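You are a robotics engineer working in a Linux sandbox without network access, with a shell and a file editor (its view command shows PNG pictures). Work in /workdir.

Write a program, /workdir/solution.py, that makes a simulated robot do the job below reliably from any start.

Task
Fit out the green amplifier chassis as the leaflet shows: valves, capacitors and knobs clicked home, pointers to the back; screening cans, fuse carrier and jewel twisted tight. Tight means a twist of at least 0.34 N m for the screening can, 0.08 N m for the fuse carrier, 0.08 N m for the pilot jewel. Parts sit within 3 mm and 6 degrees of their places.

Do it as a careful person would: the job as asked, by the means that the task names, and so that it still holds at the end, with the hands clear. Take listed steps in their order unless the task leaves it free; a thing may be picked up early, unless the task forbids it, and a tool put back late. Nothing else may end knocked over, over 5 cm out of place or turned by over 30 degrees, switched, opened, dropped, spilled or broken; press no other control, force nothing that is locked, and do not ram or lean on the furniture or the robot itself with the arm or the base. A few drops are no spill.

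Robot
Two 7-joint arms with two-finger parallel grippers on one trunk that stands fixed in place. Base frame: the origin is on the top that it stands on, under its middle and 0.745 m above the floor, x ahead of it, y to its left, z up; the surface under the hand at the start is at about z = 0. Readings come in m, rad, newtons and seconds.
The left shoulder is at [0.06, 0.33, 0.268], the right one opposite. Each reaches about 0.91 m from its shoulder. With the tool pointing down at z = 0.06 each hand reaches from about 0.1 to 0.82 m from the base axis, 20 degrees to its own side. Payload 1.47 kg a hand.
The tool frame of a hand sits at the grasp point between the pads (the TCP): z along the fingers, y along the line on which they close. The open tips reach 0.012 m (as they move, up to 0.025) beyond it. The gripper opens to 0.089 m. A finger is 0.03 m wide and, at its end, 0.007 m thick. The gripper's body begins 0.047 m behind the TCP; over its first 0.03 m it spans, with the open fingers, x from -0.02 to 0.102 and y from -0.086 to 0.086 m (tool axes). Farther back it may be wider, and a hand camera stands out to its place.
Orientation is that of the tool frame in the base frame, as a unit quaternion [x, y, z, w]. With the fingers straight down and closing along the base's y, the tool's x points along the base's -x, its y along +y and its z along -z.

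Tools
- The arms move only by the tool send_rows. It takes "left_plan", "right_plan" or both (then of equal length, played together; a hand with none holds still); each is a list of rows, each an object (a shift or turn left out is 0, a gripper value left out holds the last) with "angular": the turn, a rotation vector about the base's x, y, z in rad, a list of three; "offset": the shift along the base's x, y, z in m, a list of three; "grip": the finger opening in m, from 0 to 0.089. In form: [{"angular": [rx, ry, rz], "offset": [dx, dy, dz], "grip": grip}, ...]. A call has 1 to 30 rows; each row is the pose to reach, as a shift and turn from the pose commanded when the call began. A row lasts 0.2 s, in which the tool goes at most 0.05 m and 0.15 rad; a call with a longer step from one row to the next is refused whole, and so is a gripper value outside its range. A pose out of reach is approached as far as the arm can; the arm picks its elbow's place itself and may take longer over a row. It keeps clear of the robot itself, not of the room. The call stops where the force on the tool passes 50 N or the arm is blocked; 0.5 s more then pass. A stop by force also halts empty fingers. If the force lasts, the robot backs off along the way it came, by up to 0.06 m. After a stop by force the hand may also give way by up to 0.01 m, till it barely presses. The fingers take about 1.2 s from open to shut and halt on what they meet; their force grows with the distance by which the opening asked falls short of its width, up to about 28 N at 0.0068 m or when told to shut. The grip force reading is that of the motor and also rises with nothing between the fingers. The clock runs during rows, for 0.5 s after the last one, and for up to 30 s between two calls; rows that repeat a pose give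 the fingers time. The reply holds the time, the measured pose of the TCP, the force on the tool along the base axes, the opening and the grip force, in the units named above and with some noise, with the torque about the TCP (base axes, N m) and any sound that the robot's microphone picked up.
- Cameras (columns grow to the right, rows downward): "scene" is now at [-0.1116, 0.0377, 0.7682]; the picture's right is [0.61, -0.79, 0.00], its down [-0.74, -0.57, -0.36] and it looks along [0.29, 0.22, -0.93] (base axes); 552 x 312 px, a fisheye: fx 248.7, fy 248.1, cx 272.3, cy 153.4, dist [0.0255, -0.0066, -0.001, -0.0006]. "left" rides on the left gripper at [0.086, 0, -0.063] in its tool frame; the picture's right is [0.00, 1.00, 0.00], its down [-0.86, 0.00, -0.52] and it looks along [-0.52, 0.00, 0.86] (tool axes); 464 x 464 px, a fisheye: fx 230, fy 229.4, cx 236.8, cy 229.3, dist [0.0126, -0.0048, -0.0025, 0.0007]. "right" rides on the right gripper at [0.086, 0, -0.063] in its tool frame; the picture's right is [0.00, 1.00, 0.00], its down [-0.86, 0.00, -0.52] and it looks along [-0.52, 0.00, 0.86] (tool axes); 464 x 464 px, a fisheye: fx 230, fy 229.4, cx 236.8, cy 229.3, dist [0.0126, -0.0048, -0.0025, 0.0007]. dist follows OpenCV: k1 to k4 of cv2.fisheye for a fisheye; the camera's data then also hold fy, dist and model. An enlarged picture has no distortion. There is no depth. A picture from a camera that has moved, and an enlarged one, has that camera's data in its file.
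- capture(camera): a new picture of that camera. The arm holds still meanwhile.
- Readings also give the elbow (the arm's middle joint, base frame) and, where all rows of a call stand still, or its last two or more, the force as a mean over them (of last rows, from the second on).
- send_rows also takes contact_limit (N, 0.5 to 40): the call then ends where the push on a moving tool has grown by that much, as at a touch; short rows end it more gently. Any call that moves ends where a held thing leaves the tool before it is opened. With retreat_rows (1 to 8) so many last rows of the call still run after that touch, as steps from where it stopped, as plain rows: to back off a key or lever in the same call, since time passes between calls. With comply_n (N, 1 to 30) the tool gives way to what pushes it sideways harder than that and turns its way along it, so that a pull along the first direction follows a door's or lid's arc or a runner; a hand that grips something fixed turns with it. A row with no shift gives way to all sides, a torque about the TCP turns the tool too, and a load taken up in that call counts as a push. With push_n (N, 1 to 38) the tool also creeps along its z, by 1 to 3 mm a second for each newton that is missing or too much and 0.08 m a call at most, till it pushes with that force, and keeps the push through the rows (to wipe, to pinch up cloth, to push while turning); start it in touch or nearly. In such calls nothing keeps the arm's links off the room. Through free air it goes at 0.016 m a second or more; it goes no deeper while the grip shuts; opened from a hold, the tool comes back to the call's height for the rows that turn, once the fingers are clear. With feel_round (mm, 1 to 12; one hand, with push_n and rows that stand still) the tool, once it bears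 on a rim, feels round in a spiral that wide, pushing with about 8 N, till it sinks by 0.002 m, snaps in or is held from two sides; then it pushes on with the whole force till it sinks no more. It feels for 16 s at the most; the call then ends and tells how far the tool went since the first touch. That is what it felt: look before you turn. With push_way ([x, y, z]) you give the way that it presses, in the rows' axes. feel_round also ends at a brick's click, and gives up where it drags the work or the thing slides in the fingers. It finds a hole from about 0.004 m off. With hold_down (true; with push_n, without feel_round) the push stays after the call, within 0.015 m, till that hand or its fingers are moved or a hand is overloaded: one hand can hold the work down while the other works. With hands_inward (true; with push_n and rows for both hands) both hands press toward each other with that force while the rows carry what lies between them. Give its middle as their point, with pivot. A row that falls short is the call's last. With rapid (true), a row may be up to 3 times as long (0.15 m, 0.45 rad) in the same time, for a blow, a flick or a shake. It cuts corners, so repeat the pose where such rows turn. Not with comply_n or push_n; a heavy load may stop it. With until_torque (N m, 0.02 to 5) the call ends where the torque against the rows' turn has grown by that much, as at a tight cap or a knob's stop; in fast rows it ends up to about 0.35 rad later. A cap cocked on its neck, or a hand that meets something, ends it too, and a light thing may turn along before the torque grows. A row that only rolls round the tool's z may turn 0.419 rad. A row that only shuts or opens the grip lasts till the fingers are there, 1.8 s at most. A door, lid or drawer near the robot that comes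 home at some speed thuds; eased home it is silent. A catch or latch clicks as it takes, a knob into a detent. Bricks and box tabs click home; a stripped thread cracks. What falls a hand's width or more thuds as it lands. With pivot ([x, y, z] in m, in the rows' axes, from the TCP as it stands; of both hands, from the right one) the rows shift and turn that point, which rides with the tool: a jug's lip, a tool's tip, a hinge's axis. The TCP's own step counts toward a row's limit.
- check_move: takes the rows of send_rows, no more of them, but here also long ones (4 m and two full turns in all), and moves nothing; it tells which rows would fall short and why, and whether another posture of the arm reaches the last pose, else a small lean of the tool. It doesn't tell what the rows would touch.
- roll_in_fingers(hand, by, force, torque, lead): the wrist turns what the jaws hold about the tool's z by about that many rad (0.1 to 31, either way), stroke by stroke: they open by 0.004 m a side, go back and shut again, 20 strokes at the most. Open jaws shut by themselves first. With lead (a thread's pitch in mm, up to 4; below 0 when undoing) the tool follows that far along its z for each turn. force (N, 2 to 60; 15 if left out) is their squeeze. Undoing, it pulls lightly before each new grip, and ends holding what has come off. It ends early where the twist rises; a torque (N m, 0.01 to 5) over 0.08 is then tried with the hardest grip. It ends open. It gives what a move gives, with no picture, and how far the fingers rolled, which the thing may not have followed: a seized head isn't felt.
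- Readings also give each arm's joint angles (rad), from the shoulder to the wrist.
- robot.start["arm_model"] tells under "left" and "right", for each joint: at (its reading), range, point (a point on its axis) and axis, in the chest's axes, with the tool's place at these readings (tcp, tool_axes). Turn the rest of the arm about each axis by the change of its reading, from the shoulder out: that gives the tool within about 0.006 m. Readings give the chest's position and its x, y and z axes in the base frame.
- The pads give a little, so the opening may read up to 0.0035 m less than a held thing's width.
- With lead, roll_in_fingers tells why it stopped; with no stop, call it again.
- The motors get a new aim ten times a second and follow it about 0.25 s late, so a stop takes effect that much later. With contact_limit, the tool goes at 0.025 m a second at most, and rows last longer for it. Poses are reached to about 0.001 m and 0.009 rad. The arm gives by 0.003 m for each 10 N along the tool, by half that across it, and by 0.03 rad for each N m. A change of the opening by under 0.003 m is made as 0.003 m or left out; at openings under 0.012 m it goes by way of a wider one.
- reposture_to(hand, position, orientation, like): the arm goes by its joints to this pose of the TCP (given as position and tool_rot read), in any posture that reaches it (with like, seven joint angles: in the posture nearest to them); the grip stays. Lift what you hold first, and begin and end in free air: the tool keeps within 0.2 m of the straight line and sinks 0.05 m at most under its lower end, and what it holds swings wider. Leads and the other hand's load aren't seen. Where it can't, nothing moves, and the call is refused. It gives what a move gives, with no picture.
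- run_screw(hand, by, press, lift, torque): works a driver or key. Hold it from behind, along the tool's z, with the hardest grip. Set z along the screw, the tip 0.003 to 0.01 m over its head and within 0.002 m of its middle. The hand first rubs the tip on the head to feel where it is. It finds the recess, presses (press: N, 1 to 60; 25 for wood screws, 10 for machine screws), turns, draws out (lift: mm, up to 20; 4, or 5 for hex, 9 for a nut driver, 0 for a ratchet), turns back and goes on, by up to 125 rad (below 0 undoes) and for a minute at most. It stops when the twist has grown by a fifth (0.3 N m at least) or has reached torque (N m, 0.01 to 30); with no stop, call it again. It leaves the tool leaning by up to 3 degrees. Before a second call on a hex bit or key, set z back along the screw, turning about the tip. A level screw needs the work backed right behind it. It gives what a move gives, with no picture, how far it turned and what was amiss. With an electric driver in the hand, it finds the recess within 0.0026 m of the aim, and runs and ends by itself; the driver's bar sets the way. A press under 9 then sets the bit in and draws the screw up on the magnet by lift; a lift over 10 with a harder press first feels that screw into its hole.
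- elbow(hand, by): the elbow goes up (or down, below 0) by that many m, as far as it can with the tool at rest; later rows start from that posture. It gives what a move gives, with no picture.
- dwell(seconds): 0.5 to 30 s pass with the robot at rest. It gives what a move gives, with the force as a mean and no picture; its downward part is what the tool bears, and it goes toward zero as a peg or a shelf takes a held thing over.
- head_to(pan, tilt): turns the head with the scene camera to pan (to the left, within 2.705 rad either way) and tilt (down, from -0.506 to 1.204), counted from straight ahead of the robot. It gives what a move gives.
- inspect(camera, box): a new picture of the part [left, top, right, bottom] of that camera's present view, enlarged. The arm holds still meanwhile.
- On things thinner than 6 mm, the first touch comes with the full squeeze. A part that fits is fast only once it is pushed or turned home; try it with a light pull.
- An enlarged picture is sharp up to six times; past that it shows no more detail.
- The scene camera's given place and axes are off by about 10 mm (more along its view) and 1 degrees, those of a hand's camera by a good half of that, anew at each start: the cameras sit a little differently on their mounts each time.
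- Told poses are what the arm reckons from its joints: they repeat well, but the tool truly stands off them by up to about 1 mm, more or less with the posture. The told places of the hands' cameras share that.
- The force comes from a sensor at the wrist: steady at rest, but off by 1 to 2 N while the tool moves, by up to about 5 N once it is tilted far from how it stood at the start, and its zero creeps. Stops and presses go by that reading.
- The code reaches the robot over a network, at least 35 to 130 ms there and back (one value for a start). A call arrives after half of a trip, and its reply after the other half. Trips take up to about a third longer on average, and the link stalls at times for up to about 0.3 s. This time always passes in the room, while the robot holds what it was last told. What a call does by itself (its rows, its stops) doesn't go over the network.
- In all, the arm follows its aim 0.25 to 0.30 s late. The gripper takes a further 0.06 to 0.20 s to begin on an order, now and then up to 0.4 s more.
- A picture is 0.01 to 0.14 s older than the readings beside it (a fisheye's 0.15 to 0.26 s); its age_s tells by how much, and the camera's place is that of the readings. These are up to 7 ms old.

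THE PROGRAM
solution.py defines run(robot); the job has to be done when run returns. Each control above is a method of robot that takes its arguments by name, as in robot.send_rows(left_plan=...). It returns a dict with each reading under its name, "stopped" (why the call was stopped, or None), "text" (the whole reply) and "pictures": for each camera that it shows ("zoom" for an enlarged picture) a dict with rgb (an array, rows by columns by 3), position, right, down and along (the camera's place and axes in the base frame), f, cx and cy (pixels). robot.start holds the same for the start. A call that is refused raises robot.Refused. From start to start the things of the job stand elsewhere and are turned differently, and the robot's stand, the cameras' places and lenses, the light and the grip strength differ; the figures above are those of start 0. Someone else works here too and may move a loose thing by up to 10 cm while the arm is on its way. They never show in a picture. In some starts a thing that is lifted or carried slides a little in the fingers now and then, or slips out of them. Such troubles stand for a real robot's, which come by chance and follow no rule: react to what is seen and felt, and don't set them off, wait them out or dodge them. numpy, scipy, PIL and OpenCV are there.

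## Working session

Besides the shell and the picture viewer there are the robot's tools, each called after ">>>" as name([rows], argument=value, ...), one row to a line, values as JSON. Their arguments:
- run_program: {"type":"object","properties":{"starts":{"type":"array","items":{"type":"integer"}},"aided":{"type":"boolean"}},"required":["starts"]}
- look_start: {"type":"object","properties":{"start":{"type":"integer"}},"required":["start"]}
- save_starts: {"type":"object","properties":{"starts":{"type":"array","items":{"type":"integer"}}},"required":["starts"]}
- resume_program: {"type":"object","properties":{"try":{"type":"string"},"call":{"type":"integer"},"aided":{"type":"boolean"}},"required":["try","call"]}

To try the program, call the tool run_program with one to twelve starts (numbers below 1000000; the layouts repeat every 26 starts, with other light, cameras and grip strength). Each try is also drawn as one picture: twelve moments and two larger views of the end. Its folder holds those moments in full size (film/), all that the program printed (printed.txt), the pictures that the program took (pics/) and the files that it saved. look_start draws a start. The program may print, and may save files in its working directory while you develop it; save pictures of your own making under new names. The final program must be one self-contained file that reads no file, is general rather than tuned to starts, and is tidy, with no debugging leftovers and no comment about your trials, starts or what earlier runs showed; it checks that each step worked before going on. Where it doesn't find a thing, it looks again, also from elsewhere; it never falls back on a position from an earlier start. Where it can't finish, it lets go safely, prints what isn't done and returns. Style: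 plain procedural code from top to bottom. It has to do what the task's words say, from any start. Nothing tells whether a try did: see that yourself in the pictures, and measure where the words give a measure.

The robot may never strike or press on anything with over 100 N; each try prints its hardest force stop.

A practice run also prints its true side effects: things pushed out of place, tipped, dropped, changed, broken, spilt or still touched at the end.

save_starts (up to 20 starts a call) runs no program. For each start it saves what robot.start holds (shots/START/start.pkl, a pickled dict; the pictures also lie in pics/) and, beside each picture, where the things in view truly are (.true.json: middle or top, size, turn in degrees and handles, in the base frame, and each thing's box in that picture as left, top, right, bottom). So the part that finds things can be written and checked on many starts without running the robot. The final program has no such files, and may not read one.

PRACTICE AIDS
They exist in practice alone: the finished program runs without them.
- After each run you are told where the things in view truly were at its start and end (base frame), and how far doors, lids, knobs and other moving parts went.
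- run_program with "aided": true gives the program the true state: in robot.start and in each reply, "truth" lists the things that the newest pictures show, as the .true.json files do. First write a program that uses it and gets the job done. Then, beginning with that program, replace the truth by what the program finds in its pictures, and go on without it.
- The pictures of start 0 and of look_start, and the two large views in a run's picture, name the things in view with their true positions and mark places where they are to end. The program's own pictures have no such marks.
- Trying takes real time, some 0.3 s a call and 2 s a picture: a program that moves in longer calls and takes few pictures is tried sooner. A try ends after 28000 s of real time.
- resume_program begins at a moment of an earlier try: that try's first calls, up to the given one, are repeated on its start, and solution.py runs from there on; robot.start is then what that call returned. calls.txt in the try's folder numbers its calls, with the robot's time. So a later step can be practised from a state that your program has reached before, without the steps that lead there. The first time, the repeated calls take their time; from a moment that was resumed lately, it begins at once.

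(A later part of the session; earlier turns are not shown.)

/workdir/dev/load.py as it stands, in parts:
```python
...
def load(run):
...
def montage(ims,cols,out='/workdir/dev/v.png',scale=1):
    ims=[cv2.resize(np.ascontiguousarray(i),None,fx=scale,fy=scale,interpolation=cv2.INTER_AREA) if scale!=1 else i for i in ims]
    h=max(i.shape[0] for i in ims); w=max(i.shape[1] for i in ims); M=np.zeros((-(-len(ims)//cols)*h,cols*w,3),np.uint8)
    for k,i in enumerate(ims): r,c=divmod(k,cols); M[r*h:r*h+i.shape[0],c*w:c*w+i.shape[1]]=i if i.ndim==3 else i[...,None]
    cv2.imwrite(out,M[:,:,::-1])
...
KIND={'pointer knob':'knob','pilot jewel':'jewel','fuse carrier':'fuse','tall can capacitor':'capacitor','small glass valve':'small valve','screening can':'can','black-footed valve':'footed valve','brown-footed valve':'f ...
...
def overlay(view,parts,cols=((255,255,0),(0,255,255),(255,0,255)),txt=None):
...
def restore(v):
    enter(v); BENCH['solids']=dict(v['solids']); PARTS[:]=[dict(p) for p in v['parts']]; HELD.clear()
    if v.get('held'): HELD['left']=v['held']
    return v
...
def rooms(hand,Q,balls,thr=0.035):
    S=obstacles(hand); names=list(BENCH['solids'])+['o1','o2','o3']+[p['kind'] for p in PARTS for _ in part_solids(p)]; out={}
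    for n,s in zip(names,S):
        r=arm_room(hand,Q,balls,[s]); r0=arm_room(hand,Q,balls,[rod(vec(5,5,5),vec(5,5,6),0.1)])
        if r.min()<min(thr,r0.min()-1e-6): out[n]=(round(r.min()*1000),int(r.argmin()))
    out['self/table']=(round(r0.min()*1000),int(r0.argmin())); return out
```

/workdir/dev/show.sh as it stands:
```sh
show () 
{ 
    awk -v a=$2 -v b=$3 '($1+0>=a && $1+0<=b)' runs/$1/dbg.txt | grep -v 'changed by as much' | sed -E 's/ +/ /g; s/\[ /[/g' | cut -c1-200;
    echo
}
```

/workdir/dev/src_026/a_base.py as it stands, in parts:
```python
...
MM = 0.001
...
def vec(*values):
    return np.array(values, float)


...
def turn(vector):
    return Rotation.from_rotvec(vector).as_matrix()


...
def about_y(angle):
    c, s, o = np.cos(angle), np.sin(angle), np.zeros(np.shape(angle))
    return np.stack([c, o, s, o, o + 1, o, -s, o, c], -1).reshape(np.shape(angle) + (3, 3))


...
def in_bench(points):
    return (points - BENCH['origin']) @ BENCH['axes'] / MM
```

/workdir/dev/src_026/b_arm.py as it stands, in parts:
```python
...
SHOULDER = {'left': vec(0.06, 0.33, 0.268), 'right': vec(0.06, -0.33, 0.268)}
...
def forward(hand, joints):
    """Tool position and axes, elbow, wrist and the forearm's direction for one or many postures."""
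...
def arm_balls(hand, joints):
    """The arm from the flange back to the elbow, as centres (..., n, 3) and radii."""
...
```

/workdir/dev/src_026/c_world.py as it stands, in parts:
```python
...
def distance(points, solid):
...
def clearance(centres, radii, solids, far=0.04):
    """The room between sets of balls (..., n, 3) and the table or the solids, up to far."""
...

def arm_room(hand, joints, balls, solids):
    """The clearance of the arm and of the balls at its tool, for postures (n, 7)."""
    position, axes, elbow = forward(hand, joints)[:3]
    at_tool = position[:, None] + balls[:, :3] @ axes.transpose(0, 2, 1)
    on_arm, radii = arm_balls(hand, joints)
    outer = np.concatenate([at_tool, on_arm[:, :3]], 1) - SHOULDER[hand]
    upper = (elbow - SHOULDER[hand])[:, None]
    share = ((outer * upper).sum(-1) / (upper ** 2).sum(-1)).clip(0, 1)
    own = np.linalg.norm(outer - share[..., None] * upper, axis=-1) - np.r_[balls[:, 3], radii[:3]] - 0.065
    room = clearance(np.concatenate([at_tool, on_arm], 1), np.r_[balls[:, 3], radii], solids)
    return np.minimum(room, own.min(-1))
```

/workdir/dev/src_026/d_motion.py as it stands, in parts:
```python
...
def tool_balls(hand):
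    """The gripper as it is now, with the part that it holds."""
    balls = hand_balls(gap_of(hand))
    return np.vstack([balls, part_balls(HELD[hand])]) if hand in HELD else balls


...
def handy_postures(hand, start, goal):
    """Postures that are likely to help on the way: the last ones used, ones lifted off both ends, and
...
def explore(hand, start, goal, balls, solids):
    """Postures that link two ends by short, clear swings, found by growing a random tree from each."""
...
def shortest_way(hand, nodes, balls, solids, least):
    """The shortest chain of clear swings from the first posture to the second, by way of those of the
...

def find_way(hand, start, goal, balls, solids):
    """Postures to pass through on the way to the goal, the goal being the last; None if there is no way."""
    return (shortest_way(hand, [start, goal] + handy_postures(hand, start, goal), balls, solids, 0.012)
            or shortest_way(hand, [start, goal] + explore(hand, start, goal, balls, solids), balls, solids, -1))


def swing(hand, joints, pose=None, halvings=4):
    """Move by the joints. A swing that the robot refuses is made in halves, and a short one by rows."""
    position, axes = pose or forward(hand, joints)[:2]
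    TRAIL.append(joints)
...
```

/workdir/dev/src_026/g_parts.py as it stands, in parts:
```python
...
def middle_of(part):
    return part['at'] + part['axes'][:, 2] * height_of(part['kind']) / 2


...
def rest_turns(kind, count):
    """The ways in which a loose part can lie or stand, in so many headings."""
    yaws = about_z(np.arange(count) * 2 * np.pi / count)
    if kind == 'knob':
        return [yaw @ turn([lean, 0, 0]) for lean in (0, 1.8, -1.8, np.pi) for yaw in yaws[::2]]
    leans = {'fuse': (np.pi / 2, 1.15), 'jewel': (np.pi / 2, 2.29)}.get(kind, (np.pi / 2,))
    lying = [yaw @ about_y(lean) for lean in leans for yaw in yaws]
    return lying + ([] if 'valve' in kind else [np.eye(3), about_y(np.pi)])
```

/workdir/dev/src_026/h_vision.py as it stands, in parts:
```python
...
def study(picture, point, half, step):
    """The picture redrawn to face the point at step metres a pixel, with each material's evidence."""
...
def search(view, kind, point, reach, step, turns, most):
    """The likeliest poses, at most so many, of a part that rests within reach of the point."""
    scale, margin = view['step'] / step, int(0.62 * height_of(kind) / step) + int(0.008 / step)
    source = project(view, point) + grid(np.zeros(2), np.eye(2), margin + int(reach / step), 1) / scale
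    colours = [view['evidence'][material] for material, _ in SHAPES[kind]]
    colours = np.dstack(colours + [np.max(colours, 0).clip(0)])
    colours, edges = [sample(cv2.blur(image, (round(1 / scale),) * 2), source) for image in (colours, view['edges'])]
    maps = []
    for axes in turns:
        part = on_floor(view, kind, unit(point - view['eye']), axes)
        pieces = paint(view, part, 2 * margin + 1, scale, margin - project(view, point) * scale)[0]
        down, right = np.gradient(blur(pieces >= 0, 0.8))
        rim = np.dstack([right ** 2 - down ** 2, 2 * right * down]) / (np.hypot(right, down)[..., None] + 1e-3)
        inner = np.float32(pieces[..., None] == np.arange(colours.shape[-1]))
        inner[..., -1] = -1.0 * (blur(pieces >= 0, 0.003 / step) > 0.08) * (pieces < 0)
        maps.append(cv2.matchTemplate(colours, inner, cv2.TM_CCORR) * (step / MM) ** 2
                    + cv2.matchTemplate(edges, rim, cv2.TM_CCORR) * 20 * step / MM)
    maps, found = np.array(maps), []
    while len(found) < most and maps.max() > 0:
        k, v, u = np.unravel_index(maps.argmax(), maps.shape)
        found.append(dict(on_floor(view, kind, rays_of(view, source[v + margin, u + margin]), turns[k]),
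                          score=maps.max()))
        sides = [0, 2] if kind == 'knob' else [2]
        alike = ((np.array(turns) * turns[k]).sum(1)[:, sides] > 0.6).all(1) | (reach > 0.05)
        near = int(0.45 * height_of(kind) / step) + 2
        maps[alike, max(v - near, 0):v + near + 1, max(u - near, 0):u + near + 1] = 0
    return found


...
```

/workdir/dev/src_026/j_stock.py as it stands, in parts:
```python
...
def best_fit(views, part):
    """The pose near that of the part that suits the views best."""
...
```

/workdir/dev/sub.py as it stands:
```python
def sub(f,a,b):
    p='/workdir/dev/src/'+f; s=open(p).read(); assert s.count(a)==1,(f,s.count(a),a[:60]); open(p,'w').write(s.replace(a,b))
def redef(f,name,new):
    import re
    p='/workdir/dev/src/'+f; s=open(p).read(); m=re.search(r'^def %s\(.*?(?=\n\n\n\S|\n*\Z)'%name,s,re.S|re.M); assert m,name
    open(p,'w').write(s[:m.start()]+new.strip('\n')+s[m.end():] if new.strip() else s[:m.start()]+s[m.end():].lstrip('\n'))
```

```bash
cd /workdir; python3 dev/odd.py 026 | grep -v '^tw' | grep -v 'stroke turned' | cut -c1-200 | head -120
```

```text
== 026_start26
165  travel failed 0 no way [1.04 0.34 0.25 1.91 0.26 1.36 2.27] [2.63 0.23 0.58 2.84 2.13 -1.06 0.67]
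171  travel failed 0 no way [2.57 0.24 0.63 2.84 2.12 -1.06 0.68] [-0.17 -0.36 -0.6 2.55 -0.1 0.91 -1.7 ]
171  travel failed 1 no way [2.57 0.24 0.63 2.84 2.12 -1.06 0.68] [-0.17 -0.36 -0.6 2.55 -0.1 0.91 -1.7 ]
236 STOCK {'knob': 4, 'jewel': 1, 'fuse': 1, 'capacitor': 2, 'small valve': 3, 'can': 3, 'footed valve': 3} unsure ['can'] cpu 119
297 knob [345 150 9] cost 2.0 -> [240 90 27] [0.4 0.4 0.8]
336 knob [258 -190 9] cost 2.6 -> [240 90 23] [-0.7 0.7 0 ]
406 jewe pick failed [-0.48 -0.8 14.55] [0.1, -0.2, -0.1]
552 capa SWING left dq 4.34 err 0.59 [-0.2 0.2 0 ]
856 foot INSERT FAILED
== 026_start27
170 x:knob [-300 -174 10] x:knob [-232 -27 37]
282 knob [433 15 9] cost 2.0 -> [440 30 15] [-0.5 -0.2 0.8]
288 knob travel failed 0 2 [0.82 0.46 0.75 2.1 -0.75 1.17 -0.35] [0.85 0.52 0.78 2.08 -0.78 1.22 -0.36]
289 knob travel failed 1 1 [0.82 0.46 0.75 2.1 -0.75 1.17 -0.35] [0.85 0.52 0.78 2.08 -0.78 1.22 -0.36]
290 knob travel failed 2 1 [0.82 0.46 0.75 2.1 -0.75 1.17 -0.35] [0.85 0.52 0.78 2.08 -0.78 1.22 -0.36]
290 knob [433 15 9] cost 2.5 -> [440 130 16] [-0.5 -0.2 0.8]
293 knob travel failed 0 10 [0.85 0.45 0.72 2.11 -0.74 1.15 -0.1 ] [0.72 0.61 0.94 2.07 -0.88 1.29 2.85]
297 knob travel failed 1 3 [0.72 0.53 0.88 2.09 -0.88 1.25 2.68] [0.72 0.61 0.94 2.07 -0.88 1.29 2.85]
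298 knob travel failed 2 1 [0.72 0.53 0.88 2.09 -0.88 1.25 2.68] [0.72 0.61 0.94 2.07 -0.88 1.29 2.85]
298 knob [433 15 9] cost 3.0 -> [-200 -270 19] [0.2 0.5 0.8]
397 gripped 0.0 of 23.0 [1.0, 0.6, 0.2] off [0.52 0.43 -0.58]
398 fuse pick failed [0.52 0.43 -0.58] [0.9, 0.6, 0.2]
405 x:fuse [297 92 24]
735 foot SWING left dq 0.65 err 0.58 [1.1 -0.5 -0.7]
== 026_start32
289 knob [276 -182 9] cost 2.8 -> [440 50 11] [0 1 0]
296 gripped 24.7 of 29.3 [0.8, 1.5, 8.5] off [0.47 -0.32 2.52]
297 knob pick failed [0.27 -0.32 2.62] [0.2, 0.0, 0.1]
306 knob [277 -183 9] cost 2.9 -> [440 30 11] [0.7 0.7 -0 ]
314 gripped 24.5 of 29.4 [0.6, 1.3, 14.7] off [0.22 0.65 3.41]
315 knob pick failed [-0.08 -0.05 5.61] [0.0, -0.1, 0.5]
324 knob [274 -183 10] cost 3.6 -> [440 30 11] [0.7 0.7 0 ]
330 knob STOP send_rows stopped in row 3 (left hand): the arm was blocked (arm near the robot's body); the commanded po
330 knob travel failed 0 4 [0.63 -0.14 0.92 2.92 1.43 -1.12 0.94] [-0.07 0.49 1.88 2.87 2.26 -0.82 1.76]
331 knob STOP send_rows stopped in row 2 (left hand): the arm was blocked (arm near the robot's body); the commanded po
331 knob travel failed 1 2 [0.65 -0.1 0.94 2.92 1.46 -1.12 0.98] [-0.07 0.49 1.88 2.87 2.26 -0.82 1.76]
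332 knob STOP send_rows stopped in row 1 (left hand): the arm was blocked (arm near the robot's body); the commanded po
332 knob travel failed 2 2 [0.65 -0.1 0.94 2.92 1.46 -1.12 0.98] [-0.07 0.49 1.88 2.87 2.26 -0.82 1.76]
332 knob [274 -183 10] cost 3.6 -> [440 30 11] [0.7 0.7 0 ]
333 knob STOP send_rows stopped in row 1 (left hand): the arm was blocked (arm near the robot's body); the commanded po
333 knob travel failed 0 3 [0.65 -0.1 0.94 2.92 1.46 -1.12 0.98] [-0.09 0.41 1.86 2.87 2.29 -0.75 -1.42]
334 knob STOP send_rows stopped in row 1 (left hand): the arm was blocked (arm near the robot's body); the commanded po
334 knob travel failed 1 3 [0.65 -0.1 0.94 2.92 1.46 -1.12 0.98] [-0.09 0.41 1.86 2.87 2.29 -0.75 -1.42]
335 knob STOP send_rows stopped in row 1 (left hand): the arm was blocked (arm near the robot's body); the commanded po
335 knob travel failed 2 4 [0.65 -0.1 0.94 2.92 1.46 -1.12 0.98] [-0.09 0.41 1.86 2.87 2.29 -0.75 -1.42]
335 knob [274 -183 10] cost 3.8 -> [-20 -270 11] [0.4 -0.9 0 ]
354 knob [-18 -266 10] cost 1.5 -> [440 30 15] [-0.5 -0 0.8]
== 026_start34
252 knob STOP send_rows stopped in row 1 (left hand): the arm was blocked (arm near the robot's body); the commanded po
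252 knob travel failed 0 6 [0.25 -0.07 1.23 2.88 0.83 -0.5 1.14] [0.73 0.27 1.35 2.76 2.39 -0.81 -0.04]
256 knob STOP send_rows stopped in row 1 (left hand): the arm was blocked (arm near the robot's body); the commanded po
256 knob travel failed 1 3 [0.42 -0.05 1.15 2.88 1.08 -0.56 0.74] [0.73 0.27 1.35 2.76 2.39 -0.81 -0.04]
257 knob STOP send_rows stopped in row 2 (left hand): the arm was blocked (arm near the robot's body); the commanded po
257 knob travel failed 2 5 [0.42 -0.05 1.15 2.88 1.07 -0.56 0.72] [0.73 0.27 1.35 2.76 2.39 -0.81 -0.04]
282 knob [355 -36 23] cost -0.0 -> [440 50 13] [-0.1 0.3 1 ]
434 x:capacitor [-537 51 17]
== 026_start36
222  SLIPPED at [-7 145 108]
305 knob SWING left dq 0.91 err 0.01 [0.2 -0.3 0.3] stopped (left hand): the held thing left the tool; the commanded po
305 knob travel failed 0 2 [-0.1 -0.39 0.26 2.76 0.28 0.68 2.28] [-0.09 -0.39 0.24 2.76 0.28 0.68 2.29]
306 knob SLIPPED at [32 -65 127]
306 knob INSERT FAILED
312 x:knob [32 -62 79]
325 knob [-5 -52 71] cost 2.1 -> [240 70 27] [0.2 0.5 0.8]
363 knob [415 7 9] cost 2.4 -> [440 30 15] [-0.4 0.4 0.8]
370 gripped 23.2 of 29.4 [0.1, 0.3, 3.0] off [-0.11 -0.06 1.91]
371 knob pick failed [-0.11 -0.06 1.01] [0.2, -0.6, -0.5]
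378 knob [415 5 10] cost 2.3 -> [460 90 16] [-0.5 -0.2 0.8]
384 gripped 24.4 of 28.4 [-0.3, -0.5, -0.4] off [0.05 0.52 0.04]
385 knob pick failed [0.05 0.62 0.04] [-0.1, -0.6, -0.3]
392 knob [415 3 7] cost 2.1 -> [460 90 11] [-0 1 -0]
397 gripped 24.8 of 29.3 [-0.6, 0.1, 5.5] off [0.07 -0.64 2.54]
398 knob pick failed [0.07 -0.54 2.64] [0.3, -0.7, -0.3]
407 knob [417 6 9] cost 2.4 -> [240 50 23] [-0.9 0.4 -0 ]
425 knob [241 49 21] cost 1.9 -> [440 30 15] [-0.5 0 0.8]
731 x:can [216 169 15]
== 026_start38
== 026_start39
121  SWING left dq 0.79 err 2.52 [0.5 0.3 -0.2]
283 knob [264 152 9] cost 2.8 -> [440 50 11] [0.9 0.4 0 ]
303 knob [436 51 9] cost 1.9 -> [440 30 17] [-0.5 -0 0.8]
== 026_start40
344 knob [339 -190 9] cost 2.3 -> [440 10 15] [-0.5 -0 0.8]
353 gripped 24.8 of 29.4 [0.0, 0.6, 5.2] off [-0.57 -0.77 1.13]
354 knob pick failed [-0.67 -0.87 1.23] [-0.4, 0.1, 0.2]
363 knob [341 -188 8] cost 2.1 -> [440 10 16] [-0.5 0 0.8]
== 026_start41
271 knob [273 172 10] cost 1.9 -> [-240 -270 15] [0.4 0.4 0.8]
314 knob [417 -4 10] cost 5.1 -> [-200 -270 11] [-0.7 -0.7 0 ]
336 knob [-198 -271 10] cost 1.4 -> [-320 -270 15] [0.5 0.2 0.8]
343 gripped 25.1 of 29.4 [-0.2, -0.2, 8.0] off [0.92 0.02 2.13]
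344 knob pick failed [0.92 -0.08 2.53] [0.0, 0.2, 0.3]
351 knob [-198 -272 10] cost 1.3 -> [-340 -270 15] [0.3 0.3 0.9]
600 can pick failed [-1.52 -1.29 7 ] [0.2, -0.4, 0.2]
611 can pick failed [-1.09 0 6.33] [0.0, -0.2, 0.1]
== 026_start42
289 knob [194 -198 10] cost 2.6 -> [260 90 23] [-0.4 0.9 0 ]
298 gripped 24.8 of 29.3 [-2.0, -0.3, 10.3] off [-0.37 -0.73 2.88]
299 knob pick failed [-0.37 -0.83 2.98] [-0.5, -0.3, 0.3]
309 knob [193 -198 10] cost 3.0 -> [260 90 23] [-0.9 -0.4 0 ]
321 knob SWING left dq 0.51 err 0.51 [-114 50.4 33.3] stopped (left hand): the held thing left the tool; the commanded 
321 knob travel failed 0 2 [-0.2 0.25 0.8 2.36 0.52 1.28 -2.24] [0.32 0.38 0.31 2.1 0.49 1.1 -2.44]
322 knob SLIPPED at [302 -26 108]
328 x:knob [308 -32 29]
341 knob [347 -28 24] cost 4.6 -> [280 70 30] [0.9 0.4 0 ]
362 knob [270 48 21] cost 2.4 -> [280 70 31] [-0.5 0 0.8]
728 x:footed valve [-268 -270 16]
== 026_start43
250 knob SWING left dq 1.18 err 0.80 [0 0.2 -1.1]
334 jewe INSERT FAILED
658 gripped 0.0 of 29.0 [-0.4, -0.1, 0.6] off [0.44 0 -0.01]
659 can pick failed [0.44 0 -0.01] [-0.6, 0.0, 0.5]
666 x:can [197 72 27]
687 can pick failed [0.01 -0.39 24.18] [-1.7, -0.4, 3.3]
== 026_start44
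374 fuse SWING left dq 0.41 err 0.34 [-131.2 -95.8 -87.8] stopped (left hand): the force on the tool passed its limit a
374 fuse travel failed 0 6 [0.96 0.56 0.83 2.78 2.12 -0.98 0.4 ] [-0.79 0.39 0.2 2.1 0.91 1.32 0.65]
379 fuse SWING left dq 1.24 err 1.09 [-0.1 -0.3 0 ]
384 fuse INSERT FAILED
```

View /workdir/dev/v.png

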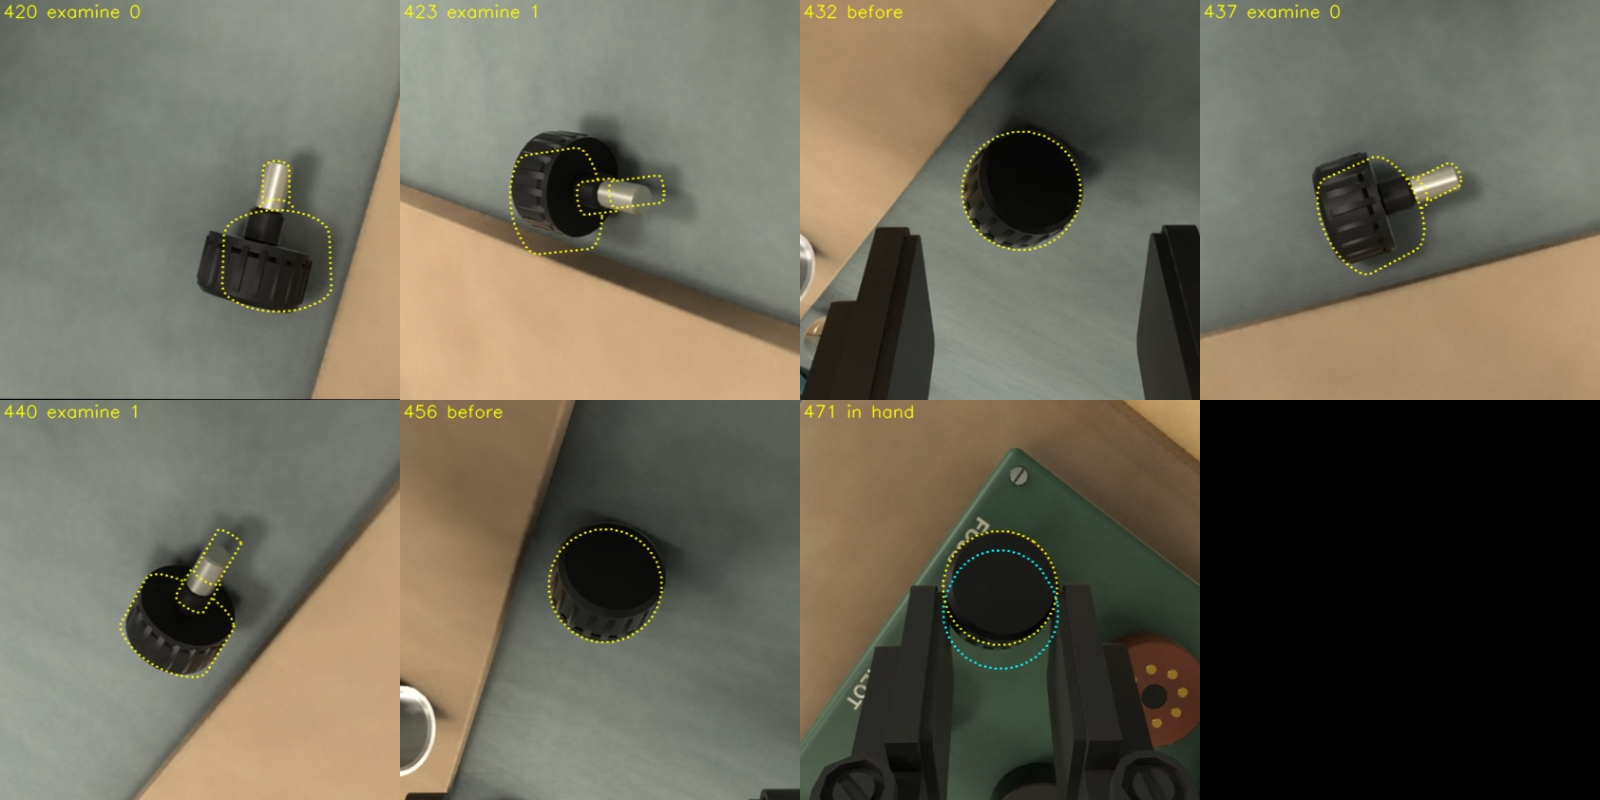

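```bash
cd /workdir; . dev/show.sh; show 026_start26 830 900 | cut -c1-220; echo; show 026_start43 318 350 | cut -c1-220; echo;  show 026_start41 592 625 | cut -c1-220; echo; show 026_start43 680 700 | cut -c1-220
```

```text
 830 1415.6 press 14 at [-72.9 -5.6 76.9] [0.4, 1.0, 13.7] 
 832 1416.4 in hand footed valve [-70. -8. 124.] sc 2419 col 0.05 sh 0.86 err [-2.5 0.4 2. ] tilt 1/2 | moved [0.1 -0. -0.3] rot [0. 0.2 0.2] was sh 0.85 err [-2.6 0.5 2.3] tilt 1/2
 834 1419.8 press 6 at [-71.2 -5.7 76.6] [1.3, -0.1, 3.9] 
 835 1422.0 press 6 at [-71.1 -5.5 76.5] [1.1, 0.4, 4.0] 
 836 1424.2 press 14 at [-70.3 -3.6 76.6] [0.7, -0.3, 13.1] 
 838 1425.1 in hand footed valve [-69. -7. 123.] sc 2260 col 0.05 sh 0.84 err [-1.6 0.3 1.7] tilt 1/4 | moved [0.4 -0. -0.6] rot [0.1 2.1 0.1] was sh 0.82 err [-2. 0.3 2.3] tilt 1/4
 840 1428.9 press 6 at [-72.5 -8.7 77.1] [0.9, 0.0, 5.2] 
 841 1431.2 press 6 at [-72.6 -8.3 77.2] [1.3, -0.6, 5.2] 
 842 1433.4 press 14 at [-73.2 -7.8 77.1] [0.2, 1.3, 12.9] 
 844 1434.2 in hand footed valve [-71. -11. 123.] sc 2187 col 0.02 sh 0.84 err [-1.3 0.6 1.8] tilt 1/4 | moved [0.4 -0. -0.7] rot [0.1 1.8 0.1] was sh 0.82 err [-1.7 0.6 2.6] tilt 1/4
 846 1437.9 press 6 at [-73.4 -6.1 76.9] [-0.7, 0.9, 6.1] 
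 847 1440.1 press 6 at [-73.3 -6.1 76.9] [-0.2, 0.4, 6.1] 
 848 1442.3 press 14 at [-73.1 -6. 77.2] [0.4, 0.8, 13.3] 
 850 1443.2 in hand footed valve [-71. -9. 123.] sc 2376 col 0.04 sh 0.84 err [-1. 0.1 2.7] tilt 3/4 | moved [0.5 0.1 -0.2] rot [0.3 4.2 -0.3] was sh 0.80 err [-1.5 -0. 2.8] tilt 1/4
 852 1447.0 press 6 at [-70. -8. 76.5] [0.5, 0.4, 6.6] 
 853 1449.2 press 6 at [-70.1 -7.4 76.5] [0.3, 0.6, 6.1] 
 854 1451.4 press 14 at [-70.9 -6.1 76.7] [0.0, 0.5, 13.4] 
 856 1453.2 INSERT FAILED
 860 1462.9 put down [0.47 0.31 1.3 ] [0.6, 0.0, 0.5]
 865 1468.4 examine 0 footed valve [-228. -128. 28.] sc 10315 col 2.79 sh 0.92 err [0.3 2.2 1.3] tilt 83/91
 868 1472.7 examine 1 footed valve [-227. -128. 28.] sc 19095 col 2.81 sh 0.89 err [-0.3 1.2 1.1] tilt 91/91
 868 1472.7 fit plan [-227. -128. 28.] cost 1.4 lean 52
 872 1478.8 before footed valve [-229. -127. 28.] sc 6909 col 2.38 sh 1.00 err [1.2 2.5 1.2] tilt 91/91 shift [1.5 1.2 0.1]
 874 1484.0 gripped 30.8 of 30.2 [0.0, -0.2, 0.9] off [-0.36 -0.11 0.11]
 880 1492.4 in hand footed valve [-71. -8. 141.] sc 3755 col 1.77 sh 0.88 err [1.2 -0.4 -1.9] tilt 0/1 | moved [1.6 0. -0.9] rot [0.1 -0.4 0.2] was sh 0.82 err [-0.4 -0.4 -1.1] tilt 0/1
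 882 1496.0 press 6 at [-72.1 -8.2 73.8] [-0.4, 0.0, 4.9] 
 883 1498.3 press 6 at [-72.1 -8.2 73.6] [0.7, 0.5, 5.3] 
 884 1500.5 press 14 at [-71.7 -8.5 69.7] [0.6, 1.2, 10.9] 
 885 1502.7 press 26 at [-70.5 -6.9 64.5] [-2.5, -0.5, 24.3] heard: snap
 887 1505.8 STEP footed valve (-126, -8) ref 14 cpu 173
 887 1505.8 fit plan [-358. 120. 28.] cost 0.4 lean 52
 893 1513.2 before footed valve [-357. 120. 28.] sc 9739 col 2.70 sh 0.90 err [0.4 0.5 1. ] tilt 91/91 shift [0. -0.1 0. ]
 895 1518.6 gripped 30.4 of 30.1 [0.5, 0.5, 0.4] off [-0.48 -0.03 0.48]


 319 422.1 in hand jewel [-71. -63. 98.] sc 995 col 0.07 sh 0.89 | moved [0.3 0. -0.2] rot [-0.1 1. 0.1] was sh 0.89 
 321 425.4 press 6 at [-77.1 -62.3 76.7] [2.0, 1.2, 1.2] 
 322 427.6 press 6 at [-77.3 -62.2 76.6] [-0.3, 0.3, 5.6] 
 324 428.6 in hand jewel [-76. -62. 99.] sc 1017 col 0.08 sh 0.89 | moved [-0.1 -0. 0. ] rot [-0.1 0.1 0.1] was sh 0.89 
 326 431.9 press 6 at [-73.5 -59. 82.6] [-0.6, 0.7, 5.3] 
 327 434.1 press 6 at [-73.7 -59. 82.6] [-0.7, 0.8, 5.3] 
 329 434.9 in hand jewel [-72. -60. 99.] sc 1046 col 0.05 sh 0.91 | moved [-0.3 -0. 0.1] rot [-0.1 0.6 0.1] was sh 0.91 
 331 438.2 press 6 at [-73.4 -64.8 82.5] [-0.5, 0.5, 5.3] 
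 332 440.4 press 6 at [-73.5 -64.6 82.4] [-0.4, 0.5, 4.6] 
 334 442.3 INSERT FAILED
 338 448.9 put down [0.34 -0.54 0.26] [-0.2, 0.2, 0.5]
 345 458.9 examine 0 jewel [412. -49. 17.] sc 2734 col 2.74 sh 1.00 
 348 466.7 examine 1 jewel [412. -49. 11.] sc 4331 col 1.88 sh 0.97 
 348 466.7 fit plan [412. -49. 11.] cost 1.5 lean 30


 593 1060.7 STEP can (39, -8) ref 10 cpu 146
 593 1060.7 fit plan [282. 56. 27.] cost 0.8 lean 45
 599 1069.8 before can [282. 56. 27.] sc 7358 col 2.47 sh 0.92 err [0.1 0.7 -0.5] tilt 90/90 shift [-0.1 0.2 -0. ]
 600 1073.7 pick failed [-1.52 -1.29 7. ] [0.2, -0.4, 0.2]
 604 1078.5 examine 0 can [282. 56. 27.] sc 7433 col 2.46 sh 0.94 err [-0.1 0.5 -0.4] tilt 90/90 vote 0.0
 607 1082.7 examine 1 can [282. 56. 27.] sc 14025 col 2.38 sh 0.92 err [-0.1 0.3 -0.4] tilt 90/90 vote 2.6
 607 1082.7 fit plan [282. 56. 27.] cost 0.9 lean 52
 610 1088.9 before can [282. 56. 27.] sc 4794 col 1.62 sh 0.95 err [0.4 0.4 -0.3] tilt 90/90 shift [0.4 0.1 0.1]
 611 1092.9 pick failed [-1.09 0. 6.33] [0.0, -0.2, 0.1]
 615 1098.1 examine 0 can [281. 56. 27.] sc 7307 col 2.39 sh 0.95 err [0.4 0.7 -0.4] tilt 90/90 vote 0.0
 618 1103.4 examine 1 can [282. 56. 27.] sc 13924 col 2.35 sh 0.93 err [0.3 0.5 -0.4] tilt 90/90 vote 2.4
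 618 1103.4 fit plan [282. 56. 27.] cost 0.8 lean 60
 621 1110.2 before can [282. 56. 27.] sc 7381 col 2.44 sh 0.94 err [0. 0.5 -0.5] tilt 90/90 shift [-0.2 -0.1 -0. ]
 623 1115.2 gripped 27.9 of 29.1 [0.7, -0.2, 1.2] off [-0.32 0.33 0.14]


 680 1127.5 examine 1 can [184. -17. 26.] sc 12210 col 1.79 sh 0.96 err [0.1 -0.2 -0.5] tilt 90/90 vote 1.5
 680 1127.5 rest plan can [184. -17. 26.] cost 2.7 -> [460. 10. 35.] [-0. 0. 1.]
 686 1138.6 before can [184. -17. 26.] sc 4906 col 1.48 sh 0.96 err [0.5 -0.1 -0.5] tilt 90/90 shift [0.4 0.1 0. ]
 687 1141.7 pick failed [0.01 -0.39 24.18] [-1.7, -0.4, 3.3]
 692 1150.6 examine 0 can [184. -16. 27.] sc 6027 col 1.77 sh 0.96 err [0.1 -0.7 -0.5] tilt 90/90 vote 0.0
 696 1156.7 examine 1 can [184. -16. 27.] sc 12359 col 1.81 sh 0.96 err [0.5 -0.3 -0.4] tilt 90/90 vote 1.5
 696 1156.7 rest plan can [184. -16. 27.] cost 3.7 -> [280. 50. 26.] [1. -0. 0.]
 699 1161.0 before can [183. -17. 27.] sc 5186 col 1.50 sh 0.96 err [0.5 0.4 -0.4] tilt 90/90 shift [0.1 0.7 0. ]
```

```bash
cd /workdir; cat > /tmp/a.py <<'E'
exec(open('/workdir/dev/load.py').read())
import collections
C=collections.defaultdict(list); n=0
for run in sorted(glob.glob('/workdir/runs/026_*')):
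    L=pickle.load(open(run+'/log.pkl','rb'))
    for v in L:
        if v['tag']!='close': continue
        restore(v); n+=1
        r=rooms('left',v['left'][1][None],tool_balls('left'),0.008)
        for k,(x,_) in r.items():
            if x<8: C[k].append(x)
print(n)
for k,x in C.items(): print(k,len(x),sorted(x)[:25])
E
OMP_NUM_THREADS=1 python3 /tmp/a.py | cut -c1-260; cat dev/mock.py | head -120
```

```text
1176
(-71, -8) 12 [0, 1, 1, 1, 1, 1, 1, 1, 1, 2, 2, 2]
('left', 'shoulder') 1 [7]
small valve 18 [5, 5, 5, 5, 5, 5, 6, 6, 6, 6, 6, 6, 6, 6, 6, 6, 6, 6]
(-73, -62) 5 [4, 5, 5, 6, 6]
(-16, -8) 1 [0]
pole 2 [-9, 6]
(-36, 52) 5 [0, 1, 1, 1, 1]
(19, 52) 3 [1, 2, 2]
"""kinematic stand-in for the robot: tests planning and travel over the layouts"""
exec(open('/workdir/dev/load.py').read()); exec(open('/workdir/dev/lay.py').read())
v=enter(load('022_start0')[0]); M={}; OUT=[]
class Robot:
    class Refused(Exception): pass
    def reply(s,stopped=None,text=''):
        p,R=forward('left',M['q'])[:2]
        return {'left_joint angles':M['q'],'left_position':p,'left_tool_rot':Rotation.from_matrix(R).as_quat(),'left_finger_gap':M['gap'],'stopped':stopped,'text':text,'left_ft_force':[0,0,0],'left_torque':[0,0,0]}
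    def dwell(s,seconds): return s.reply()
    def roll_in_fingers(s,**k): M['gap']+=0.008; return s.reply(text='twist')
    def reposture_to(s,hand,position,like,orientation):
        q=follow(hand,np.array(like),np.array(position),Rotation.from_quat(orientation).as_matrix())
        if q is None: OUT.append('ref'); raise s.Refused()
        M['q']=q; M['n']+=1; return s.reply()
    def send_rows(s,left_plan,push_n=None,until_torque=None,**k):
        p,R=forward('left',M['q'])[:2]
        if until_torque: return s.reply('torque')
        if push_n:
            h=HELD['left']; d=carried('left')['at'][2]-(SEATED[h['kind']]+TWISTED.get(h['kind'],0))*MM; left_plan=[{'offset':[0,0,-min(d,0.02)]}]
        for r in left_plan:
            if 'grip' in r: M['gap']=r['grip'] or M['width']
            else:
                q=follow('left',M['q'],p+r.get('offset',0),turn(r.get('angular',[0,0,0]))@R)
                if q is None: OUT.append('short'); break
                M['q']=q
        return s.reply(text='heard: snap' if push_n and d<0.02 and h['kind'] not in TWISTED else '')
_pick=pick
def pick(hand,part,found): M['width']=found['width']; return _pick(hand,part,found)
_gfa=grip_from_above
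def grip_from_above(hand,part,*a):
    M['width']=2*max(r for r,_,_ in HULLS[part['kind']])*MM; ok=_gfa(hand,part,*a)
    if not ok: OUT.append('NOTWIST')
    return ok
close_view=lambda *a:None
def examine(hand,part):
    if not look_at(hand,middle_of(part),0.19,UP,[part]): OUT.append('NOLOOK')
    a=part['axes']
    if part.get('moves'):
        if a[2,2]>0.5: part.update(axes=frame(UP,a[:,0]),at=vec(*part['at'][:2],floor_under(part['at'])))
        elif part['kind']=='knob' and abs(a[2,2])<0.5:
            z=unit(a[:,2]*(1,1,0)); x=np.cross(UP,z); x*=np.sign(x@a[:,0]); B=np.c_[x,np.cross(z,x),z]; sg=np.sign(B[2,1])
            B=B@turn([0.3*sg,0,0]) if RANDOM.random()<0.5 else B@turn([0.17*sg,0,0])@about_z(-0.33*sg)
            n=placed('knob',middle_of(part),B); n['at']=n['at']+UP*(floor_under(n['at'])-corners_of(n)[:,2].min()); part.update(n); assert B[2,2]<0
    part.update(examined=True,sure=True,real=True); part.setdefault('brown',False); return True
survey=lambda *a:[]
def dbg(*a):
    t=' '.join(map(str,a)).strip()
    if t.startswith('fit plan'): OUT.append('F%s'%t.split()[-1])
    elif t.startswith('rest plan'): OUT.append('r')
    elif t.startswith(('travel','pick failed','NO PLAN','INSERT','FAILED')): 
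        OUT.append('<t%s>'%t.split()[2] if t.startswith('travel') else '<'+' '.join(t.split())[:12]+'>')
        if len(OUT)>150: raise TimeoutError
def dbg_step(kind,place): OUT.append('|'+kind[:2])
WAYS=[]
_fw=find_way
def find_way(hand,start,goal,balls,solids):
    w=_fw(hand,start,goal,balls,solids)
    if w is None and not(WAYS and np.allclose(WAYS[-1][0],start)): WAYS.append((start,goal,balls,solids))
    return w
def scatter(rng):
    """the other worker: shift parts by up to 10 cm onto level ground"""
    for p in PARTS:
        if p['kind']=='small valve' or p['axes'][2,2]>0.9 and p['kind']=='footed valve' or rng.random()>0.35: continue
        for _ in range(30):
            a=rng.uniform(0,6.3); m=middle_of(p)+rng.uniform(0.03,0.1)*vec(np.cos(a),np.sin(a),0)
            ax=p['axes'] if p['kind']=='knob' or abs(p['axes'][2,2])>0.9 else frame(p['axes'][:,2]*(1,1,0))
            n=placed(p['kind'],m,about_z(rng.uniform(-0.5,0.5))@ax); F={floor_under(c) for c in corners_of(n)}
            if len(F)>1 or max(F)>0.02: continue
            n['at']=n['at']+UP*(max(F)-corners_of(n)[:,2].min()); b=part_balls(n)
            if min(distance(b[:,:3],s).min() for s in obstacles('left',[p,'board','label']))>0.008: p.update(n); break
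def play(s,flip,seed=None):
    PARTS[:]=layout(s,flip); HELD.clear(); OUT.clear(); t0=time.time(); hand='left'
    M.update(q=vec(-0.9,-0.5,0.5,2.08,0.28,1.55,2.7),gap=0.088,n=0); NOW['robot']=Robot(); NOW.update(NOW['robot'].reply()); NOW['right_joint angles']=PARKED['right']
    if seed is not None: scatter(np.random.default_rng(seed))
    for p in PARTS: p.update(examined=True,sure=True,real=True); p.setdefault('brown',False)
    clear_the_back(hand)
    for kind in ORDER:
        for place in PLACES[kind]:
            dbg_step(kind,place)
            if [p for p in loose(kind) if p['brown']==(place==BROWN_SOCKET)] and not fit(hand,kind,place): OUT.append('!!FAILED %s'%[(in_bench(middle_of(p)).round(),p['axes'][:,2].round(1)) for p in loose(kind)])
    print(s,flip,seed,'%.0fs'%(time.time()-t0),M['n'],''.join(OUT),flush=True)
if __name__=='__main__':
    for a in sys.argv[1:]:
        try: play(*map(int,a.split(',')))
        except TimeoutError: print(a,'STUCK',''.join(OUT)[:300],flush=True)
        pickle.dump(WAYS,open('/workdir/dev/ways_%s.pkl'%sys.argv[1],'wb'))
```

```bash
cd /workdir; cat > /tmp/e.py <<'E'
exec(open('/workdir/dev/sub.py').read())
redef('c_world.py','arm_room','''def all_balls(hand, joints, balls):
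    """The balls at the tool and then those of the arm, for postures (n, 7): centres and radii."""
    position, axes = forward(hand, joints)[:2]
    on_arm, radii = arm_balls(hand, joints)
    at_tool = position[:, None] + balls[:, :3] @ axes.transpose(0, 2, 1)
    return np.concatenate([at_tool, on_arm], 1), np.r_[balls[:, 3], radii]


def arm_room(hand, joints, balls, solids):
    """The clearance of the arm and of the balls at its tool, from the solids and from the upper arm."""
    centres, radii = all_balls(hand, joints, balls)
    outer, upper = centres[:, :-6] - SHOULDER[hand], centres[:, -2:-1] - SHOULDER[hand]
    share = ((outer * upper).sum(-1) / (upper ** 2).sum(-1)).clip(0, 1)
    own = np.linalg.norm(outer - share[..., None] * upper, axis=-1) - radii[:-6] - 0.065
    return np.minimum(clearance(centres, radii, solids), own.min(-1))
''')
redef('d_motion.py','find_way','''def find_way(hand, start, goal, balls, solids):
    """Postures to pass through on the way to the goal, the goal being the last; None if there is no way.
    A solid that is very near at either end counts as smaller, so that the others keep their margin."""
    centres, radii = all_balls(hand, np.array([start, goal]), balls)
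    rooms = [(distance(centres.reshape(-1, 3), solid) - np.tile(radii, 2)).min() for solid in solids]
    solids = [(middle, axes, half - max(0, 0.009 - room)) for (middle, axes, half), room in zip(solids, rooms)]
    return (shortest_way(hand, [start, goal] + handy_postures(hand, start, goal), balls, solids, 0.012)
            or shortest_way(hand, [start, goal] + explore(hand, start, goal, balls, solids), balls, solids, -1))
''')
sub('h_vision.py','''        alike = ((np.array(turns) * turns[k]).sum(1)[:, sides] > 0.6).all(1) | (reach > 0.05)
''','''        alike = ((turns * turns[k]).sum(1)[:, sides] > 0.6).all(1) & (np.abs(turns[:, 2, 2] - turns[k, 2, 2]) < 0.1)
''')
sub('h_vision.py','maps[alike, max(v','maps[alike | (reach > 0.05), max(v')
sub('g_parts.py',"return [yaw @ turn([lean, 0, 0]) for lean in (0, 1.8, -1.8, np.pi) for yaw in yaws[::2]]","return np.array([yaw @ turn([lean, 0, 0]) for lean in (0, 1.8, -1.8, np.pi) for yaw in yaws[::2]])")
sub('g_parts.py',"return lying + ([] if 'valve' in kind else [np.eye(3), about_y(np.pi)])","return np.array(lying + ([] if 'valve' in kind else [np.eye(3), about_y(np.pi)]))")
E
python3 /tmp/e.py; cat > /tmp/b.py <<'E'
exec(open('/workdir/dev/load.py').read())
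new=search
src=open('/workdir/dev/src_026/h_vision.py').read()
G=dict(globals()); exec(src,G)
for run in sorted(glob.glob('/workdir/runs/02[46]_*')):
    L=load(run.split('/')[-1])
    for v in L:
        if v['tag']!='close' or v['part']['kind'] not in('fuse','jewel') or v.get('held') or not v['truth']: continue
        restore(v); p=v['part']; T=[t for t in v['truth'] if KIND.get(t['name'])==p['kind']]
        if not T or np.linalg.norm(middle_of(p)-T[0]['centre'])>0.015 or np.linalg.norm(v['eye']-middle_of(p))<0.17: continue
        view=study(v,middle_of(p),0.045,0.045/210)
        out=[]
        for f in (G['best_fit'],best_fit):
            r=f([view],p); out.append((np.linalg.norm(middle_of(r)-T[0]['centre'])/MM,abs(np.degrees(np.arccos(r['axes'][2,2]))-T[0]['tilt']),r['score']))
        out=np.array(out)
        if out[:,0].max()>2 or out[:,1].max()>8: print(run[-11:],v['n'],p['kind'],out.round(1).tolist())
E
OMP_NUM_THREADS=1 timeout 560 python3 /tmp/b.py | cut -c1-200
```

```text
024_start11 107 fuse [[6.5, 11.3, 1826.5], [6.5, 11.3, 1826.5]]
024_start13 107 fuse [[9.0, 80.9, 2255.6], [9.0, 80.9, 2255.6]]
024_start13 116 jewel [[5.2, 0.8, 2769.4], [5.2, 0.8, 2769.4]]
024_start13 120 jewel [[9.8, 3.5, 2184.7], [9.8, 3.5, 2184.7]]
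/024_start2 121 jewel [[5.1, 4.3, 2761.6], [5.1, 4.3, 2761.6]]
/024_start2 124 jewel [[8.2, 1.7, 2202.9], [8.2, 1.7, 2202.9]]
/024_start2 577 fuse [[5.2, 1.5, 2808.7], [5.2, 1.5, 2808.7]]
/024_start3 122 jewel [[4.9, 4.1, 2757.9], [4.9, 4.1, 2757.9]]
/024_start3 125 jewel [[10.2, 5.0, 2136.1], [10.2, 5.0, 2136.1]]
/024_start3 152 fuse [[16.0, 80.9, 3024.0], [16.0, 80.9, 3024.0]]
/024_start5 119 fuse [[13.6, 80.7, 2848.0], [13.6, 80.7, 2848.0]]
/024_start5 405 fuse [[4.9, 13.7, 2666.5], [4.9, 13.7, 2666.5]]
/024_start7 108 fuse [[6.5, 90.0, 1980.3], [6.5, 90.0, 1980.3]]
/024_start9 113 fuse [[7.9, 80.3, 2043.7], [7.9, 80.3, 2043.7]]
026_start26 126 fuse [[7.2, 79.8, 1787.8], [7.2, 79.8, 1787.8]]
026_start27 129 jewel [[4.8, 3.4, 2745.7], [4.8, 3.4, 2745.7]]
026_start27 132 jewel [[9.3, 4.1, 2165.2], [9.3, 4.1, 2165.2]]
026_start27 347 jewel [[5.2, 2.9, 2585.8], [5.2, 2.9, 2585.8]]
026_start27 418 fuse [[6.6, 79.4, 1954.9], [6.6, 79.4, 1954.9]]
026_start32 128 jewel [[4.3, 0.5, 2743.2], [4.3, 0.5, 2743.2]]
026_start32 131 jewel [[5.1, 1.8, 2560.0], [5.1, 1.8, 2560.0]]
026_start32 137 fuse [[4.4, 5.8, 2248.4], [4.4, 5.8, 2248.4]]
026_start32 442 fuse [[14.9, 81.1, 2910.1], [14.9, 81.1, 2910.1]]
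026_start34 152 jewel [[4.6, 0.4, 2763.2], [4.6, 0.4, 2763.2]]
026_start34 155 jewel [[7.8, 1.5, 2160.5], [7.8, 1.5, 2160.5]]
026_start34 326 jewel [[5.5, 1.0, 2918.2], [5.5, 1.0, 2918.2]]
026_start36 115 fuse [[3.5, 4.1, 1926.4], [3.5, 4.1, 1926.4]]
026_start36 125 jewel [[5.1, 0.2, 2733.0], [5.1, 0.2, 2733.0]]
026_start36 128 jewel [[11.7, 4.7, 2121.2], [11.7, 4.7, 2121.2]]
026_start36 514 fuse [[8.2, 80.9, 1800.9], [8.2, 80.9, 1800.9]]
026_start36 518 fuse [[2.4, 4.8, 2605.2], [2.4, 4.8, 2605.2]]
026_start38 147 jewel [[4.9, 1.7, 2735.1], [4.9, 1.7, 2735.1]]
026_start38 150 jewel [[8.1, 2.2, 2214.5], [8.1, 2.2, 2214.5]]
026_start38 304 jewel [[4.8, 1.6, 2503.5], [4.8, 1.6, 2503.5]]
026_start39 108 fuse [[8.9, 81.3, 2358.5], [8.9, 81.3, 2358.5]]
026_start40 163 fuse [[2.1, 0.0, 2737.6], [2.1, 0.0, 2737.6]]
026_start41 181 fuse [[5.1, 83.4, 2357.8], [5.1, 83.4, 2357.8]]
026_start42 145 fuse [[8.2, 80.0, 1782.0], [8.2, 80.0, 1782.0]]
026_start43 158 fuse [[8.6, 85.8, 2571.8], [8.6, 85.8, 2571.8]]
026_start43 402 fuse [[8.2, 80.7, 2113.5], [8.2, 80.7, 2113.5]]
026_start44 150 jewel [[4.6, 2.0, 2722.2], [4.6, 2.0, 2722.2]]
026_start44 153 jewel [[7.9, 1.6, 2174.6], [7.9, 1.6, 2174.6]]
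026_start44 320 jewel [[5.5, 1.7, 2532.2], [5.5, 1.7, 2532.2]]
026_start44 456 fuse [[6.1, 15.1, 2651.2], [6.1, 15.1, 2651.2]]
026_start44 528 fuse [[2.6, 21.9, 1861.1], [2.6, 21.9, 1861.1]]
```

```bash
cd /workdir; cat > /tmp/b.py <<'E'
exec(open('/workdir/dev/load.py').read())
src=open('/workdir/dev/src_026/h_vision.py').read()
G=dict(globals()); exec(src,G)
L=load('026_start44'); ims=[]
for v in L:
    if v['tag']=='close' and 419<=v['n']<=440 :
        restore(v); p=v['part']; T=[t for t in v['truth'] if KIND.get(t['name'])==p['kind']]
        print(v['n'],bool(v.get('held')),np.linalg.norm(v['eye']-middle_of(p)),T and in_bench(vec(*T[0]['centre'])))
        view=study(v,middle_of(p),0.045,0.045/210)
        for f in (G['search'],search):
            P=f(view,'fuse',middle_of(p),0.016,0.001,rest_turns('fuse',72),4)
            print([(in_bench(middle_of(r)).round().tolist(),round(np.degrees(np.arccos(r['axes'][2,2]))),round(r['score'])) for r in P])
        r=best_fit([view],p); print('  ->',in_bench(middle_of(r)),np.degrees(np.arccos(r['axes'][2,2])),r['score'],r['sharp'])
        ims.append(overlay(view,[r]))
montage(ims,5,scale=0.7)
E
OMP_NUM_THREADS=1 timeout 560 python3 /tmp/b.py | cut -c1-200
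```

```text
420 False 0.19010590571400404 [ 227.695 -176.128   11.018]
[([227.0, -175.0, 10.0], 66, 1968), ([235.0, -171.0, 16.0], 0, 1604), ([233.0, -178.0, 10.0], 66, 1519), ([233.0, -173.0, 16.0], 180, 1371)]
[([227.0, -175.0, 10.0], 66, 1968), ([228.0, -176.0, 12.0], 90, 1951), ([235.0, -171.0, 16.0], 0, 1604), ([233.0, -178.0, 10.0], 66, 1519)]
  -> [ 227.946 -175.625   11.514] 90.0 2969.1401 0.99675757
423 False 0.1898505377286514 [ 227.695 -176.128   11.018]
[([240.0, -175.0, 10.0], 66, 1886), ([226.0, -176.0, 12.0], 90, 1859), ([221.0, -181.0, 16.0], 0, 1822), ([236.0, -175.0, 16.0], 180, 1638)]
[([240.0, -175.0, 10.0], 66, 1886), ([226.0, -176.0, 12.0], 90, 1859), ([241.0, -173.0, 12.0], 90, 1842), ([221.0, -181.0, 16.0], 0, 1822)]
  -> [ 227.419 -175.968   11.518] 90.0 2961.8135 0.9870466
432 False 0.15263352829794716 [ 227.695 -176.128   11.018]
[([227.0, -177.0, 12.0], 90, 2109), ([238.0, -181.0, 10.0], 66, 1597), ([234.0, -170.0, 10.0], 66, 1566), ([235.0, -177.0, 16.0], 180, 1537)]
[([227.0, -177.0, 12.0], 90, 2109), ([234.0, -181.0, 10.0], 66, 1751), ([233.0, -172.0, 10.0], 66, 1733), ([235.0, -177.0, 16.0], 180, 1537)]
  -> [ 229.223 -176.105   11.77 ] 85.16529969300827 2663.057 0.9951632
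437 False 0.1901740091448543 [ 227.695 -176.128   11.018]
[([226.0, -174.0, 10.0], 66, 2194), ([234.0, -174.0, 16.0], 0, 1642), ([242.0, -172.0, 10.0], 66, 1376), ([235.0, -174.0, 16.0], 180, 1338)]
[([226.0, -174.0, 10.0], 66, 2194), ([228.0, -176.0, 12.0], 90, 1841), ([234.0, -174.0, 16.0], 0, 1642), ([242.0, -172.0, 10.0], 66, 1376)]
  -> [ 228.179 -175.582   11.518] 90.0 2808.15 0.99608827
440 False 0.1908761090844651 [ 227.695 -176.128   11.018]
[([241.0, -175.0, 10.0], 66, 1995), ([226.0, -176.0, 12.0], 90, 1984), ([221.0, -176.0, 16.0], 0, 1907), ([238.0, -175.0, 16.0], 180, 1601)]
[([241.0, -175.0, 10.0], 66, 1995), ([226.0, -176.0, 12.0], 90, 1984), ([221.0, -176.0, 16.0], 0, 1907), ([242.0, -175.0, 12.0], 90, 1835)]
  -> [ 226.725 -175.903   11.517] 90.0 2851.294 0.9718014
```

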